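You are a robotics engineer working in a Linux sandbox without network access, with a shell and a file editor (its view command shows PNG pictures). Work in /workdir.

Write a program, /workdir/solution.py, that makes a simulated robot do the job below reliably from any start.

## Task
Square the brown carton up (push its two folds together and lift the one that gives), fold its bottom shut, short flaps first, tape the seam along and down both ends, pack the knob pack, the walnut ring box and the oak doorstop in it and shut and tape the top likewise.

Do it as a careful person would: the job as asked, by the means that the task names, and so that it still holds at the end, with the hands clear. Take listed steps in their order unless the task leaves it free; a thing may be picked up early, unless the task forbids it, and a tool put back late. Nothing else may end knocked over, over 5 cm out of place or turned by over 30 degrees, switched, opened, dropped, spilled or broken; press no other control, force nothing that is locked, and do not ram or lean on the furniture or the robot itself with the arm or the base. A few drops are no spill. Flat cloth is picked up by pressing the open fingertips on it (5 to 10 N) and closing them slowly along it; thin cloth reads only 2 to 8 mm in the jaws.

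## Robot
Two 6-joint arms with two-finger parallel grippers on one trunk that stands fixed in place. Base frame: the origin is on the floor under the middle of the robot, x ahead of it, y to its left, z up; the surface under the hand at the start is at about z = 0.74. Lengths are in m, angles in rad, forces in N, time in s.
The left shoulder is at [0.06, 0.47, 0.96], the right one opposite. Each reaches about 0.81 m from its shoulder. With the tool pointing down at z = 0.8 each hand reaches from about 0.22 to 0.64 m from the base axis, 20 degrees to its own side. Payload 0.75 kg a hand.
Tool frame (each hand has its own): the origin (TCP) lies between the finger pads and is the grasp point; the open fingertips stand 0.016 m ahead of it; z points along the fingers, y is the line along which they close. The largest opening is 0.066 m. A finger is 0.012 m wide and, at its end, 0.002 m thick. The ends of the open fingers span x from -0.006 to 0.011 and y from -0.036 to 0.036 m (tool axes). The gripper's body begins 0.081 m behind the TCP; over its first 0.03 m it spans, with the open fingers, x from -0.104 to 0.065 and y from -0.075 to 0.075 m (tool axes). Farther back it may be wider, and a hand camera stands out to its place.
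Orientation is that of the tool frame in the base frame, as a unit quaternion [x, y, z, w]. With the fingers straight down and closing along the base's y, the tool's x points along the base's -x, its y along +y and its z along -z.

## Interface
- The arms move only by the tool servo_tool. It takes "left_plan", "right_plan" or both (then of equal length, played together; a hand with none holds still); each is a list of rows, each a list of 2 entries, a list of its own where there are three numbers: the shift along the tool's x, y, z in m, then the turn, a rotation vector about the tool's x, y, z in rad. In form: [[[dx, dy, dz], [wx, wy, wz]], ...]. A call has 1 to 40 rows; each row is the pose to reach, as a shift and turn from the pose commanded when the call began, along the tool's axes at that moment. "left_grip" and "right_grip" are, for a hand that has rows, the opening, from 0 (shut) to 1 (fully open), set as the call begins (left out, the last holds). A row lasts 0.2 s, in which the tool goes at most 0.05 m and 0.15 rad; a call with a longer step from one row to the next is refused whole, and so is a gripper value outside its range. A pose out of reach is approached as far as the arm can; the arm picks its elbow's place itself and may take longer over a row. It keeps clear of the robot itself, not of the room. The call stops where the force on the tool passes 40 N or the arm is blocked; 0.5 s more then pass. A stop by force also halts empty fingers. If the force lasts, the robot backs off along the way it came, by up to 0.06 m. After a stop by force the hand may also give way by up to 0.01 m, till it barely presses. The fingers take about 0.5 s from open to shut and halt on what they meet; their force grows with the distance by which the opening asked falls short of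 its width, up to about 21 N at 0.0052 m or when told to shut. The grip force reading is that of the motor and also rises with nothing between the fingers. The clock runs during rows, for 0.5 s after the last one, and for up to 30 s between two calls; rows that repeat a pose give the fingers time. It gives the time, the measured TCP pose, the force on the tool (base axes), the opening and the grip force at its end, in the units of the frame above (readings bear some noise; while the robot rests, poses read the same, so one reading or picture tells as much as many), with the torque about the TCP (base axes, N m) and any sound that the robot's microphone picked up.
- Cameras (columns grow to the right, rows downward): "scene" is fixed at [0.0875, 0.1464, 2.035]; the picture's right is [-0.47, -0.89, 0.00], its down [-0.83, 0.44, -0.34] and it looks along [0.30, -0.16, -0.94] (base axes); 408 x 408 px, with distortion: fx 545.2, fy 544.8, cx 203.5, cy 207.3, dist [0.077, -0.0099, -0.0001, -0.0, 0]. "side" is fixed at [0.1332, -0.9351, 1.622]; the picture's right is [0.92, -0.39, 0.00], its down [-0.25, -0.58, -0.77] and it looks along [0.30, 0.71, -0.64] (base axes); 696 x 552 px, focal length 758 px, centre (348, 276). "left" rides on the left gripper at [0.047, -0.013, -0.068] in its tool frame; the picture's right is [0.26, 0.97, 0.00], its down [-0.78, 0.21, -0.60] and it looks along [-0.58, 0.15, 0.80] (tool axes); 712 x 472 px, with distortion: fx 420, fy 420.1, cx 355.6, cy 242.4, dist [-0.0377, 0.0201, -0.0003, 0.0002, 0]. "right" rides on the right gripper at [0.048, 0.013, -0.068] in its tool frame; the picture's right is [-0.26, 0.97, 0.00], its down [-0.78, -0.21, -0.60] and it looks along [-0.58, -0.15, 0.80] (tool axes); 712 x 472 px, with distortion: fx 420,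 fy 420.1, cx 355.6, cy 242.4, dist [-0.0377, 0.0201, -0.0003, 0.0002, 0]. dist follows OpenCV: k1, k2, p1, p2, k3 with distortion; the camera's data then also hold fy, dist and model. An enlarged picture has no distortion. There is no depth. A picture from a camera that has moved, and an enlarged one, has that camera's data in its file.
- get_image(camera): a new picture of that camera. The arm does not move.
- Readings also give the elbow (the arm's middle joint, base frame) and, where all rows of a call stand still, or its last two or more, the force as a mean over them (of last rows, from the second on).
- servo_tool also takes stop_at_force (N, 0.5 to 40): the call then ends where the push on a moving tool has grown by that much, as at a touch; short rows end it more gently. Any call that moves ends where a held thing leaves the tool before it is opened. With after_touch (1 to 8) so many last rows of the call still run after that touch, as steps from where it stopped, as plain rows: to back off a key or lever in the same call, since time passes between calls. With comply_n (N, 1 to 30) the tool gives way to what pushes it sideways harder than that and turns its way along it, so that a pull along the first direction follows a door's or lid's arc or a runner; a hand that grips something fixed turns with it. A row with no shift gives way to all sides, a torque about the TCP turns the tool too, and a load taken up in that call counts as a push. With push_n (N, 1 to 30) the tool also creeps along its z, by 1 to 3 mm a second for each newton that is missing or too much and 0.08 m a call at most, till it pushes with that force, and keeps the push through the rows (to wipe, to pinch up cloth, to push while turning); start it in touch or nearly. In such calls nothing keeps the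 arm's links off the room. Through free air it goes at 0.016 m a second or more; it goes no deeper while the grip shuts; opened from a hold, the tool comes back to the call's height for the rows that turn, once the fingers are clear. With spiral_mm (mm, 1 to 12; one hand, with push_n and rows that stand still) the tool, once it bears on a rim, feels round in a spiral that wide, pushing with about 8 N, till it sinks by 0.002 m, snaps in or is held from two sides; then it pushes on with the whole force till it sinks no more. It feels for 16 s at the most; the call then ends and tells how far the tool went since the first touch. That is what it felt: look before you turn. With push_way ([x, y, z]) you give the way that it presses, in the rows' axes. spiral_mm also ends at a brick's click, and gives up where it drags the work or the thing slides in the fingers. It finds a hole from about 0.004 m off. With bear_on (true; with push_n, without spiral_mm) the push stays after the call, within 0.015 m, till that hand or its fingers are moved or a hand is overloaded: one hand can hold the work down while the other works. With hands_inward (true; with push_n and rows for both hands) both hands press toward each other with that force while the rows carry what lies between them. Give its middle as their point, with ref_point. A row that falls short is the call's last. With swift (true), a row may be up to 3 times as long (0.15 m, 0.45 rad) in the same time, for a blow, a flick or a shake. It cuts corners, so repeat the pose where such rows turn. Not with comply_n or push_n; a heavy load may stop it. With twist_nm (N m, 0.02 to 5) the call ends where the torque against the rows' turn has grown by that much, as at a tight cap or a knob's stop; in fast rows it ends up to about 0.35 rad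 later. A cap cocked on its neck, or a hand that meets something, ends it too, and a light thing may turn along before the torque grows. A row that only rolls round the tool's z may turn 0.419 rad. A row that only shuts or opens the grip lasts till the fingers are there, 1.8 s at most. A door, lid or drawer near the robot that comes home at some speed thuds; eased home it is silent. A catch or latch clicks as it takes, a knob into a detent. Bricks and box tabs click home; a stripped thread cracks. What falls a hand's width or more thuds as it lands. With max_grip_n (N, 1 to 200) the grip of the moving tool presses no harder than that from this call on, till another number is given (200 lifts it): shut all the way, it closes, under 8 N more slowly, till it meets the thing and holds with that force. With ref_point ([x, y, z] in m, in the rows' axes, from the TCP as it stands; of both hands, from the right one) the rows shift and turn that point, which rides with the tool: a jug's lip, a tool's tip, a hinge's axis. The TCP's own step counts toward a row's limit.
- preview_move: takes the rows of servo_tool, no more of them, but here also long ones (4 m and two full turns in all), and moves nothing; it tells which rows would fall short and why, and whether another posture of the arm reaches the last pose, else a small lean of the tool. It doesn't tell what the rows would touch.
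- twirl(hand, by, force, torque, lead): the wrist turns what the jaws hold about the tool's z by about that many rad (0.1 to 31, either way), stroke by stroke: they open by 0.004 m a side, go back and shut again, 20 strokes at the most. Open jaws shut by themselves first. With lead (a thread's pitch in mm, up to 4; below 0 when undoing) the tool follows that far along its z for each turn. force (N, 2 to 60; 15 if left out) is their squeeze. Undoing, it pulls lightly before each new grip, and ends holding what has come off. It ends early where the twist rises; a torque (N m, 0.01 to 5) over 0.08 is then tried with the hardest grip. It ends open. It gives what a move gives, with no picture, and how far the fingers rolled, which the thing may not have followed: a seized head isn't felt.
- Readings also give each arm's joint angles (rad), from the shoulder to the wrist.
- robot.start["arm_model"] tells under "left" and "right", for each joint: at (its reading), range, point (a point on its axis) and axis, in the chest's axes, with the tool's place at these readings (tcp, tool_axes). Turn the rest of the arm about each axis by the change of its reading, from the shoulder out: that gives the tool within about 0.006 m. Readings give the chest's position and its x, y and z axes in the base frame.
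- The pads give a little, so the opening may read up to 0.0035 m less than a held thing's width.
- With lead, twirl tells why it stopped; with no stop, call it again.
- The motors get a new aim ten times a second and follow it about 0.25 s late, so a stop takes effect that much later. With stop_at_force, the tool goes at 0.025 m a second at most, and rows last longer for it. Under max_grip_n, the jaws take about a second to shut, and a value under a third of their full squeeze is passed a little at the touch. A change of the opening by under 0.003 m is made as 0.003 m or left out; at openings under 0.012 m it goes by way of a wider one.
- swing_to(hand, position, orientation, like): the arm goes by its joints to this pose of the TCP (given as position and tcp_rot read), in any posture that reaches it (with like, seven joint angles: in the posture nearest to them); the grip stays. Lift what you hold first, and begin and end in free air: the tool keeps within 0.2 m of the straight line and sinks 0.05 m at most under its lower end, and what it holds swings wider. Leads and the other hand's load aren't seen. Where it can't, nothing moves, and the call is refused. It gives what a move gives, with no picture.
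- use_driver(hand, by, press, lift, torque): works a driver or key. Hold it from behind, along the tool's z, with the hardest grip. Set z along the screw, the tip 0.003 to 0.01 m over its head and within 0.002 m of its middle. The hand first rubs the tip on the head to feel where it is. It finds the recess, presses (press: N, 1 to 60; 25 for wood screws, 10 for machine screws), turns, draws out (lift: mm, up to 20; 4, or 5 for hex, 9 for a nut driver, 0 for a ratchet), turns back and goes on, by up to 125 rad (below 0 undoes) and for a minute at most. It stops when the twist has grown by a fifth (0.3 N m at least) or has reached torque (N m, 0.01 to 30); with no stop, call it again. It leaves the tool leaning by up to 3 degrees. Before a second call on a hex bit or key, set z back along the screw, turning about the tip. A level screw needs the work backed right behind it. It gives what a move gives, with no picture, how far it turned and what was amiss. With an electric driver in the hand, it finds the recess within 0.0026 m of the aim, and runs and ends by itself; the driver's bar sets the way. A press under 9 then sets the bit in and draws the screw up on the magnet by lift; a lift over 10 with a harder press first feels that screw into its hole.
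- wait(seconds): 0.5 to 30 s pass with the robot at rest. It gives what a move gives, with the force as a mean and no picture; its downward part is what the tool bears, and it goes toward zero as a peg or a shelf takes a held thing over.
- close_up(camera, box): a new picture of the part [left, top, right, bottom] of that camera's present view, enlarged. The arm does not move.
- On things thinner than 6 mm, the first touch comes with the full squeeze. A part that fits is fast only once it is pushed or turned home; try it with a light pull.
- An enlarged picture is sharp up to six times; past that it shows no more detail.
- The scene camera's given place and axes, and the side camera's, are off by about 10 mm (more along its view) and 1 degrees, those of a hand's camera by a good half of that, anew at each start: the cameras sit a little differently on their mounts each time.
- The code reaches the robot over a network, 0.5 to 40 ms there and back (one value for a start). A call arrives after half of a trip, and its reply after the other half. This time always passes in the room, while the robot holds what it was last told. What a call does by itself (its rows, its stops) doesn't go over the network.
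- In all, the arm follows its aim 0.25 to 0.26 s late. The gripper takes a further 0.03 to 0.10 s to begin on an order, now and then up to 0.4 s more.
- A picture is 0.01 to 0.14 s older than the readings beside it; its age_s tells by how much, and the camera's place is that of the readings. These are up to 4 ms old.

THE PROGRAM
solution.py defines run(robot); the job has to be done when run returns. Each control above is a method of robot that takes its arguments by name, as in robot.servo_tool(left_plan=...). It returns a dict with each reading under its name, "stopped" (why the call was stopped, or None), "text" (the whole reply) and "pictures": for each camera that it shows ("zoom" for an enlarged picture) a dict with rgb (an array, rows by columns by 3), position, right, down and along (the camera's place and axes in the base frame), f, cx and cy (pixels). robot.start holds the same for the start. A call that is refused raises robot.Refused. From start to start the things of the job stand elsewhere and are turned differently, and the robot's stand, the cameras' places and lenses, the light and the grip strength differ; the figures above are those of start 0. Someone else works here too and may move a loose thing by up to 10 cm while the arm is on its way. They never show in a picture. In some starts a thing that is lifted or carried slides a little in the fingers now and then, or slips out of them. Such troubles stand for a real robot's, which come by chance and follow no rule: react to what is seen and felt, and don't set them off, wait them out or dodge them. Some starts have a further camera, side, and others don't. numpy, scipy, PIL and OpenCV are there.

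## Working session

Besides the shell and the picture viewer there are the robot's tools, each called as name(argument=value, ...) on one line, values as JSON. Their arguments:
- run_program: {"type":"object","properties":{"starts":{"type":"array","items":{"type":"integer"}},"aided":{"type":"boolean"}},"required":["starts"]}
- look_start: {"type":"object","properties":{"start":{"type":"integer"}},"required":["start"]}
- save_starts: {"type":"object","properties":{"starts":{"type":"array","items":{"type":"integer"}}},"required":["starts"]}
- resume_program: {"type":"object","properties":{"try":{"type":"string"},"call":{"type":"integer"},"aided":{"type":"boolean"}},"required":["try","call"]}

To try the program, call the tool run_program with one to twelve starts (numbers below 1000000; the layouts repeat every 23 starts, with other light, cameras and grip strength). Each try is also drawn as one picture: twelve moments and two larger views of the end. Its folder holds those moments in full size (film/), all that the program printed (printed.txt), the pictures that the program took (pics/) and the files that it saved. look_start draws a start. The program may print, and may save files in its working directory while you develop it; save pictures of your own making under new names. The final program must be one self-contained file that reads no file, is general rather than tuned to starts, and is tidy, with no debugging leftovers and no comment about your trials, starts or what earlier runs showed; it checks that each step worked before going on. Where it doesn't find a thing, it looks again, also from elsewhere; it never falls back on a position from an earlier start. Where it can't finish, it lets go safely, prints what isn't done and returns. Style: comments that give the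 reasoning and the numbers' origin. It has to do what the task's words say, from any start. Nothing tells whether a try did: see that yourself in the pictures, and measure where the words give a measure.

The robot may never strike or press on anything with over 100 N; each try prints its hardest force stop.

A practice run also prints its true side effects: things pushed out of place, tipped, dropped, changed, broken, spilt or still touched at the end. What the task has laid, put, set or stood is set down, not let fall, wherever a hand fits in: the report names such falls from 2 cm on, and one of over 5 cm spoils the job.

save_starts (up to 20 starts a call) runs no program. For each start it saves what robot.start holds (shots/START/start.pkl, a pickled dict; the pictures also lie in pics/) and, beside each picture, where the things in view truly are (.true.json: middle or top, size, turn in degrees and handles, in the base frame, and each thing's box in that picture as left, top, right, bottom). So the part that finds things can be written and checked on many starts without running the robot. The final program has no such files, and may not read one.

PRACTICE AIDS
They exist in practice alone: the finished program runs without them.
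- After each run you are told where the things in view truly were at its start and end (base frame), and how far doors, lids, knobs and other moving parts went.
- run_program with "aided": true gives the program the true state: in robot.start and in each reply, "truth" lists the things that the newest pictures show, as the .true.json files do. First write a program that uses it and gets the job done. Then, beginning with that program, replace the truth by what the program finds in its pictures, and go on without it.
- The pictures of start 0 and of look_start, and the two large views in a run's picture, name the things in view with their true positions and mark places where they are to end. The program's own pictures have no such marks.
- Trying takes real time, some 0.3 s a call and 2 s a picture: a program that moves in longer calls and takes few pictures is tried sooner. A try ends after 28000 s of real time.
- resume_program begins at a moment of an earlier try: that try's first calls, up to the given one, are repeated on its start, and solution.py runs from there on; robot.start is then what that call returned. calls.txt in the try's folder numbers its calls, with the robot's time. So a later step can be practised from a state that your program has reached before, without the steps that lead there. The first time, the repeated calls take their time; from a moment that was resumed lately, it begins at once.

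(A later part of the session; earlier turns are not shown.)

View /workdir/dev/m.png

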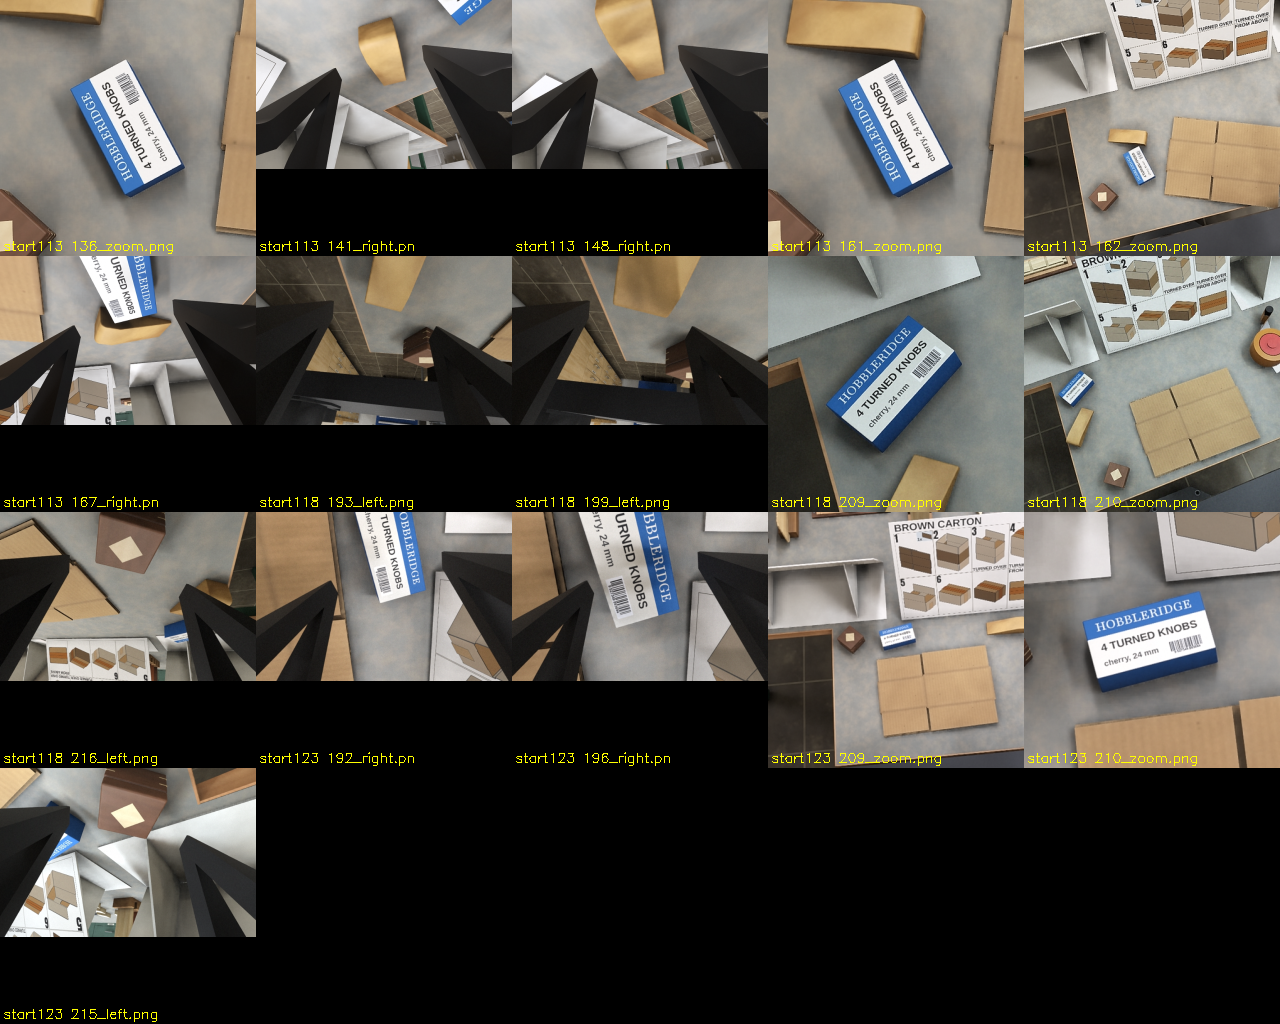

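```bash
cd /workdir; python3 dev/mm.py 5 256 '113_start117/pics/78[179]*.png' '113_start117/pics/794*.png' '113_start117/pics/81[01]*.png' '113_start117/pics/86[345]*.png' '113_start117/pics/88[78]*.png' '113_start117/pics/89[6789]*.png' '113_start117/pics/90[02]*.png' '113_start117/pics/91[02]*.png' '113_start117/pics/941*.png'; grep -n -B22 -A12 "^817 " runs/113_start117/calls.txt | cut -d- -f2 | tr '\n' ';'; cat src/j_tape.py
```

```text
20
795 1414.3 s servo_tool;796 1415.2 s servo_tool;797 1422.8 s servo_tool;798 1423.7 s servo_tool;799 1425.1 s servo_tool;800 1427.2 s servo_tool;801 1428.1 s servo_tool;802 1429.1 s servo_tool;803 1430.6 s servo_tool;804 1431.5 s servo_tool;805 1431.5 s get_image;806 1431.6 s close_up;807 1431.8 s close_up;808 1433.7 s servo_tool;809 1434.6 s servo_tool;810 1435.5 s servo_tool;811 1437.0 s servo_tool;812 1438.0 s servo_tool;813 1439.5 s servo_tool;814 1440.5 s servo_tool;815 1441.4 s servo_tool;816 1442.3 s servo_tool;817:817 1443.8 s wait;818 1446.4 s servo_tool;819 1449.9 s servo_tool;820 1455.7 s servo_tool;821 1456.4 s swing_to;822 1457.1 s swing_to;823 1462.5 s servo_tool;824 1465.0 s servo_tool;825 1467.5 s servo_tool;826 1469.5 s servo_tool;827 1472.0 s servo_tool;828 1474.2 s servo_tool;829 1474.2 s get_image;

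# ------------------------------------------------------------------------------------------ taping

# The gun at work, in the carton's frame: nose down, with the tape trailing toward +x.
NOSE_DOWN = turn_y(90) @ turn_x(90)
# The handle is taken just behind the roll. The gun swivels in the pads there, and slides on by some millimetres.
GUN_PIVOT = shift(-0.046, -0.017, 0.028)
GUN_HANG = shift(-0.053, -0.018, 0.032) @ turn_y(-36) @ turn_z(180) @ DOWN @ shift(z=TIP)
GUN_SWIVELS = range(-16, 33, 8)     # how much more steeply than that it may come to hang
READY = (140, 40, -55)      # off the far end; see gun_hand
# The gun is turned over the middle of the table's free part, with its nose just above things that are set aside, so
# that it does not fall far should it slip. It hangs too steeply to swivel, and with its straight edge downward.
TURNING_PLACE, TURNING_HANG = shift(0.42, -0.36, TABLE + 0.2), turn_z(-42) @ shift(y=0.05) @ turn_y(57) @ turn_z(45)


class Taper(Folder):
    """Tapes the seam with the gun in the right hand."""

    taped = False       # the gun has been all along the seam
    gun_away = False    # it has been taken up, and has not yet been seen back in its place
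    gun_home = None
    roller_stop = READY
    misses = 0          # how often the tape has not taken everywhere

    def gun_ways(self, gun, hang=34):
        """The hand's ways while the gun's nose stays on the table: as the gun swivels up in the fingers until it hangs
        at an angle, and as the hand then stands it steeply on its nose and lifts it.

        The wrist's roll has a gap of 12 degrees just about here; if need be the gun is taken and left that much askew.
        """
        def arc(stages, askew):
            return [gun @ shift(0.2 * (1 - cos(slope)), 0, 0.2 * sin(slope)) @ GUN_PIVOT @ turn_y(tilt)
                    @ turn_z(180 - askew) @ DOWN @ shift(z=0.008) for slope, tilt in stages]

        arm = self.right
        askew = next((askew for askew in (0, 3, -3, 6, -6, 9, -9, 12, -12) if arm.posture_for(
            arc([(0, 0), (45, 10)], askew - 2.5) + arc([(45, 10), (0, 0)], askew + 2.5)) is not None), 0)
        swivel, steepen = (arc(np.linspace(*ends, 9), askew) for ends in itertools.pairwise([(0, 0), (hang, 0), (hang + 22, 22)]))
        # Where the gun lies far out, the arm has to draw it in on its nose meanwhile.
        back = next(back for back in np.arange(0, 0.5, 0.01) if norm(arm.wrist(shift(-back) @ steepen[-1])) < arm.REACH - 0.015)
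        steepen = [shift(-share * back) @ pose for share, pose in zip(np.linspace(0, 1, len(steepen)), steepen)]
        return swivel, steepen + [shift(back / 2 - 0.06, 0, 0.08) @ steepen[-1]]

    def check_gun(self):
        if not 0.017 < self.right.width < 0.028:     # the handle is 24 mm thick
            raise Failed("the tape gun is not in the hand")

    def take_gun(self):
        """Takes the gun so that it sits at about 35 degrees to the hand, at which the arm gets it round both ends.

        In a light grip it swivels under its own weight. Then it is gripped hard and stood steeply on its nose
        before it is lifted, so that it swivels no farther.
        """
        def nearer():
            swivel, _ = self.gun_ways(self.gun.pose)
            self.approach({arm: [shift(z=0.1) @ swivel[0], *swivel]})
            self.settle({arm: shift(z=0.05) @ swivel[0]})

        arm = self.right
        self.close_in(self.gun, lambda: {arm: [shift(0.03, 0, 0.16) @ self.gun_ways(self.gun.pose)[0][0]]},
                      by_hand=True, nearer=nearer, grip=0.75)
        swivel, steepen = self.gun_ways(self.gun.pose)
        self.lower(arm, swivel[0], step=0.012)
        self.stay([arm], grip=0.0, hold=8, max_grip_n=10)
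        self.check_gun()
        if self.gun_home is None or not (self.gun_away or self.gun_is_home()):      # somebody else may have moved it
            self.gun_home = self.gun.pose
        self.held, self.gun.seen, self.gun_away = GUN_HANG, False, True
        arm.load, arm.put_back = [place(inv(self.held), solid) for solid in WHOLE_GUN], self.put_gun_back
        self.settle({arm: swivel}, step=0.02, within=0.005, hold=3)
        self.stay([arm], grip=0.0, hold=4, max_grip_n=200)
        self.move({arm: steepen}, step=0.02)

    def see_gun(self, swivels=(0,), twist=0.02):
        """Sees how the gun sits in the hand, and returns whether that could be made out."""
        arm = self.right
        self.check_gun()
        views = [self.hand_view(arm), self.zoom(place(arm.pose @ inv(self.held), (0.03, 0, 0.029)), 0.4)]
        self.held, support = self.seat(arm, self.held, WHOLE_GUN, reddish, views, swivels, twist)
        return support > 0.55

    def put_gun_back(self):
        """Goes the way of taking it backward, as the gun would jam in the fingers if it were pushed down on its nose."""
        arm, home = self.right, self.gun_home @ shift(-0.007)       # by this much it has slid on
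        swivel, steepen = self.gun_ways(home)
        self.swing_gun(self.postures_for({arm: [steepen[-1], *swivel[::-1]]})[arm])
        self.see_gun(GUN_SWIVELS)
        swivel, steepen = self.gun_ways(home, hang=np.degrees(np.arccos(-self.held[2, 2])))
        self.learn([arm])
        self.settle({arm: [shift(z=0.012) @ pose for pose in steepen[::-1]]}, 0.004, LEVEL, step=0.02)
        self.settle({arm: swivel[::-1]}, step=0.015, within=0.004)
        self.grip([arm], 0.05)
        self.gun.state[:], self.gun.seen = (*self.gun_home[:2, 3], yaw_of(self.gun_home)), True
        self.rise([arm], 0.16)
        self.debug("gun back")
        self.park(arm)

    def seize_gun(self, gun, way, options):
        """Grips a gun that has fallen by the end of its handle, and returns the hand's way on from there.

        way(handle, option) leads that end from where it is; the first option that is in reach is taken.
        """
        def hands(choice):
            option, spin = choice
            aside = {self.gun: -0.017, self.fallen_gun: 0.017, self.standing_gun: 0}[gun]
            handle = gun.pose @ shift(-0.107, aside, 0.028)
            path = [pose @ turn_z(spin) @ DOWN @ shift(z=0.008) for pose in way(handle, option)]
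            return {arm: [path[0] @ shift(z=-0.12), *path]}

        def plan():
            return hands(self.in_reach(hands, itertools.product(options, (0, 180))))

        arm = self.right
        self.close_in(gun, plan, by_hand=True, grip=0.9)
        _, grip, *path = plan()[arm]
        self.settle({arm: grip @ shift(z=-0.05)})
        self.settle({arm: grip}, step=0.012)
        self.grip([arm], 0)
        gun.seen = False
        return path

    def leave_gun(self, path):
        """Leads the handle along the rest of its way and lets go of it there."""
        arm = self.right
        self.settle({arm: path}, 0.005, step=0.02)
        self.grip([arm], 0.06)
        self.move({arm: [arm.goal @ shift(z=-0.08), shift(z=0.08) @ arm.goal @ shift(z=-0.08)]})
        self.park(arm)

    def draw_gun_in(self, gun):
        """Drags a gun that has rolled far out to the turning place. The hand leans as much as it must to reach it."""
        def way(handle, lean):
            handle = shift(*handle[:3, 3]) @ turn_y(-lean) @ shift(*-handle[:3, 3]) @ handle
            return [handle, shift(*(TURNING_PLACE - gun.pose)[:2, 3]) @ handle]

        self.leave_gun(self.seize_gun(gun, way, (0, 8, 16, 24)))

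    def topple_gun(self):
        """Tips the standing gun past its balance: toward its plate, unless there is more room or reach the other way."""
        def way(handle, side):
            edge = shift(0, -side * 0.029, -0.028)
            return [handle @ edge @ turn_x(side * angle) @ inv(edge) for angle in (0, 15, 30, 45)]

        sides = (1, -1) if place(inv(self.standing_gun.pose), TURNING_PLACE[:3, 3])[1] < 0.05 else (-1, 1)
        self.leave_gun(self.seize_gun(self.standing_gun, way, sides))

    def turn_gun_over(self):
        """Lifts the gun that lies on its hub so that it swivels down in the fingers, and lays it on its plate.

        It hangs up to 25 degrees short of plumb, so the hand rocks to get it past that before its nose is set down.
        """
        def way(handle, rest):
            nose = rest @ shift(0.153, -0.017, 0.028) @ turn_z(180)
            return [handle, handle @ shift(0.087, 0, 0.29),
                    nose @ shift(0.12, 0, 0.3), nose @ shift(0.12, 0, 0.3) @ turn_y(-40), nose @ shift(0.02, 0, 0.29),
                    *(nose @ shift(0.26 * sin(angle), 0, 0.26 * cos(angle)) for angle in range(10, 91, 10))]

        def lay_down():
            self.settle({arm: path[0]}, 0.008, step=0.02)
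            self.debug("hung")
            self.move({arm: path[1:4]}, step=0.02, turn=0.1)
            self.debug("rocked")
            self.leave_gun(path[4:])

        arm, taken = self.right, Plan.covered(self.others(None), 1.0, 0.015)
        rests = [on_table(x, self.gun_home[1, 3] + 0.03, yaw) for yaw in (60, 90, 30, 120, 0) for x in (0.42, 0.38)]
        rests.sort(key=lambda rest: (Plan.covered([place(rest, solid) for solid in WHOLE_GUN]) & taken).any())
        path = self.seize_gun(self.fallen_gun, way, rests)
        self.check_gun()
        arm.load, arm.put_back = [block((-60, 60), (-60, 60), (0, 260))], lay_down
        lay_down()

    def find_gun(self):
        """Finds the gun after it has been in the hand. If it has slipped out, it may have come to rest any way."""
        self.find_standing()
        for _ in range(5):
            gun = next(filter(self.look_for, (self.gun, self.fallen_gun, self.standing_gun)), None)
            if gun is None:
                break
            near = norm(gun.state[:2] - self.right.shoulder[:2]) < 0.48     # from farther out it cannot be lifted
            if gun is self.gun and (near or self.gun_is_home()):
                return
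            if not near:
                self.draw_gun_in(gun)
            elif gun is self.fallen_gun:
                self.turn_gun_over()
            else:
                self.topple_gun()
        raise Failed("the tape gun is not to be had")

    def tidy_gun(self):
        """Leaves the gun where it was taken from, also if it has slipped out of the hand on the way."""
        if not self.right.load:
            self.find_gun()
            if not self.gun_is_home():
                self.take_gun()
        if self.right.load:
            self.put_gun_back()
        self.find(self.gun)
        if not self.gun_is_home():
            raise Failed("the tape gun does not lie where it was")
        self.gun_away = False

    def gun_is_home(self):
        return np.all(np.less(distance(self.gun.pose, self.gun_home), (0.025, 0.25)))

    def gun_hand(self, x, z, lean):
        """The hand for the roller's middle at x and z (mm, from the middle of the rim) and the gun's lean toward -x.

        The gun leans less where the arm would not reach.
        """
        roller = self.carton.facing(TAPE_YAW) @ shift(x / 1000, 0, self.rim + z / 1000)
        hands = [roller @ turn_y(-share * lean) @ NOSE_DOWN @ shift(*-ROLLER) @ self.held for share in np.linspace(1, 0.75, 16)]
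        return next((hand for hand in hands if norm(self.right.wrist(hand)) < self.right.REACH), hands[-1])

    def swing_gun(self, end):
        """Swings to a posture by way of the turning place. The gun goes the way round that the wrist's roll has to go."""
        arm, start = self.right, self.right.posture
        first, last = (yaw_of(arm.actual(joints) @ inv(self.held) @ turn_y(-90)) for joints in (start, end))
        roll = np.degrees(start[5] - end[5])
        for share in np.linspace(0.2, 0.9, 5):
            hand = TURNING_PLACE @ turn_z(first + share * (roll + wrap(last - first - roll))) @ TURNING_HANG @ self.held
            posture, between = max(arm.solutions(hand), key=lambda joints: joints[4] * end[4]), start + share * (end - start)
            self.swing({arm: np.clip(between + wrap(posture - between, 2 * np.pi), *arm.limits.T)}, hold=0)
        self.swing({arm: end}, hold=0)

    def bring_gun(self):
        """Brings the gun to the far end and sees how it sits in the hand."""
        arm, stops = self.right, [(150, 70, 0), (125, -30, -62), (0, 15, 0), (-122, -18, 62)]
        self.swing_gun(self.postures_for({arm: [self.gun_hand(*stop) for stop in stops]})[arm])
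        self.move({arm: self.gun_hand(*READY)}, hold=2)
        if not self.see_gun(GUN_SWIVELS):
            raise Failed("it cannot be seen how the tape gun sits in the hand")

    def roll(self, *stops, push=None, along="xyz", within=0.003):
        """Leads the roller through stops (see gun_hand) and makes it catch up along some of the carton's axes.

        It may push with a force meanwhile. A gun that is pressed on swivels square to the card, so it is held square.
        """
        arm, frame = self.right, self.carton.facing(TAPE_YAW)[:3, :3]
        arm.point = place(inv(self.held), ROLLER)
        stops = np.vstack([np.linspace(a, b, 5)[1:] for a, b in itertools.pairwise([self.roller_stop, *stops])])
        self.roller_stop, axes = stops[-1], frame.T[[axis in along for axis in "xyz"]]
        self.move({arm: [self.gun_hand(*stop) for stop in stops]}, step=0.008, turn=0.07, push=push and {arm: frame @ push})
        arm.slant = np.clip(arm.slant + 0.8 * rotvec_of(arm.goal @ inv(arm.pose)), -0.07, 0.07)
        if push:    # what gun and carton give is made up for
            way = arm.force / norm(push)
            arm.deeper = way * np.clip(place(arm.pose - arm.goal, arm.point) @ way, 0, 0.01)
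            self.learn([arm], axes, arm.point, within)
            self.stay([arm])
        self.catch_up([arm], within, axes, arm.point)
        self.debug("roll", self.roller_stop)
        self.check_gun()

    def aim_anew(self, **options):
        """The carton may have given way and the gun swivelled, and the tape takes only within 12 mm of the seam's line."""
        self.see_gun(**options)
        self.glance(self.carton, glimpse=True)

    def hold_down(self, inward, up, lean):
        """The left hand steps to another place, so far inward of its crease, and presses the carton down there."""
        left, spot = self.left, self.on_long_flap(self.left, inward, up, lean)
        self.settle({left: shift(z=0.025) @ left.goal}, 0.008, np.eye(3)[2:], step=0.01)
        self.settle({left: shift(z=0.025) @ spot}, 0.003, LEVEL, step=0.01)
        self.press({left: spot}, 20, step=0.008)

    def lay_tape(self):
        """Lays the tape up the far end, along the seam and down the near end, in one strip.

        The roller touches the ends at x = 111 and the top at z = 16. The tape takes from about 4 N on, and bridges
        up to 40 mm where it is not pressed. The gun twists in the grip unless it leans nearly the way that it pushes.
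        """
        left, roll, force = self.left, self.roll, 6 + 0.5 * min(self.misses, 3)
        on_far_end, on_top, on_near_end = (-force, 0, 0), (0, 0, -8), (force + 1.25, 0, 0)
        self.roller_stop = READY
        roll((135, 5, -60), within=0.008)
        # Rolled upward, the gun would droop in the grip, so the far end is dabbed twice.
        for z, lean in ((-37, -60), (-11, -62)):
            roll((120, z, lean), within=0.004)
            roll((111, z, lean), push=on_far_end, along="y")
            roll((121, z, lean), along="")
            self.aim_anew()
        # The roller would catch under the rim, so it is lifted round the corners.
        roll((117, 22, -45), (100, 27, -20), (94, 27, -5), within=0.006)
        self.see_gun()
        roll((90, 24, -5), within=0.004)
        roll((90, 16, -5), push=on_top, along="y")
        roll((52, 16, 0), push=on_top, along="y")
        self.hold_down(0.02, 0.006, 50)      # the tape now holds the flaps, and the left hand makes way
        roll((-20, 16, 5), push=on_top, along="y")
        roll((-90, 16, 15), push=on_top, along="y")
        lean = 76 if self.rim == RIM_BOTTOM_UP else 66      # lower down, the hand would meet the robot's stand
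        roll((-94, 24, 20), (-118, 22, 45), (-122, 6, lean + 3), within=0.01)
        self.hold_down(0.045, 0.002, 5)      # only the very ends of the fingers do not slide on card
        self.aim_anew(twist=1e-4)       # pressed on the top, the gun does not twist
        roll((-118, -6, lean + 6), within=0.004)
        roll((-111, -7, lean + 6), push=on_near_end, along="yz", within=0.004)
        roll((-111, -42, lean), push=on_near_end, along="yz", within=0.004)
        # The roll would meet the rim before the blade meets the card, but the tape parts as the gun is drawn away.
        roll((-135, -36, lean - 9), (-160, -20, 45), (-165, 70, 25), along="")
        self.taped, left.busy = True, False
        self.move({left: [self.on_long_flap(left, 0.04, 0.02, 10), self.on_long_flap(left, -0.01, 0.07, 35)]})
        self.park(left)
        roll((-60, 110, 0), along="")

    def end_views(self):
        """Each hand looks at the end of the carton that is on its side, the right one from as far round as it reaches."""
        ends = {self.left: turn_z(180) @ shift(0.1), self.right: shift(0.1) @ turn_z(-30)}
        self.approach({arm: [self.carton.facing(TAPE_YAW) @ end @ shift(0.06, 0, self.rim + 0.04) @ turn_y(35)
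                             @ turn_z(180) @ DOWN] for arm, end in ends.items()}, grip=1.0, hold=2)
        views = [self.hand_view(arm) for arm in self.arms]
        self.park()
        return views

    def check_tape(self):
        """Looks at the seam from above and at each end from a hand. Taped card is redder than the card beside it."""
        def redder(view, points):
            """By how much, on the paler of the two sides of the seam."""
            def tone(*offsets):
                pixels = view.project(place(pose, np.array(points)[:, None] + np.outer(offsets, (0, 1, 0))))
                return np.median(sample(view.red, pixels), axis=1)

            return np.min([tone(*side * np.r_[0.008, 0.012, 0.016]) - tone(*side * np.r_[0.034, 0.04, 0.046])
                           for side in (1, -1)], axis=0)

        self.find_standing()
        pose, above = self.carton.facing(TAPE_YAW), self.close_view(self.carton, self.carton.state)
        near, far = self.end_views()
        # The tape measures 0.1 to 0.25 and bare card under 0.02; where the tape glares, another view shows it.
        seam = [(x, 0, self.rim + 0.002) for x in np.linspace(-0.084, 0.084, 15)]
        along = np.mean(np.max([redder(view, seam) for view in (above, near, far)], axis=0) > 0.04)
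        # Down the ends only what runs on from the rim counts, as the other side's tape comes up to meet it.
        ends = [redder(view, [(x, 0, self.rim - depth) for depth in np.arange(0.0125, 0.07, 0.005)]) > 0.07
                for view, x in ((near, -0.0985), (far, 0.0985))]
        down = [0.01 + 0.005 * np.cumprod(taped).sum() for taped in ends]
        self.debug("tape", along, down, (above, near, far))
        if along < 0.9 or min(down) < 0.033:
            self.misses += 1
            raise Failed("the tape does not run all along the seam and down both ends")

    def shut(self):
        """Shuts and tapes the upper side. After trouble it goes on from where it had got to."""
        if not self.flaps[2]:
            self.fold_short_flaps()
        if not self.taped:
            if self.gun_away:
                self.find_gun()
            self.fold_long_flaps()
            self.take_gun()
            self.bring_gun()
            self.lay_tape()
        self.tidy_gun()
        self.taped = False
        self.check_tape()
        self.flaps = (90,) * 4
```

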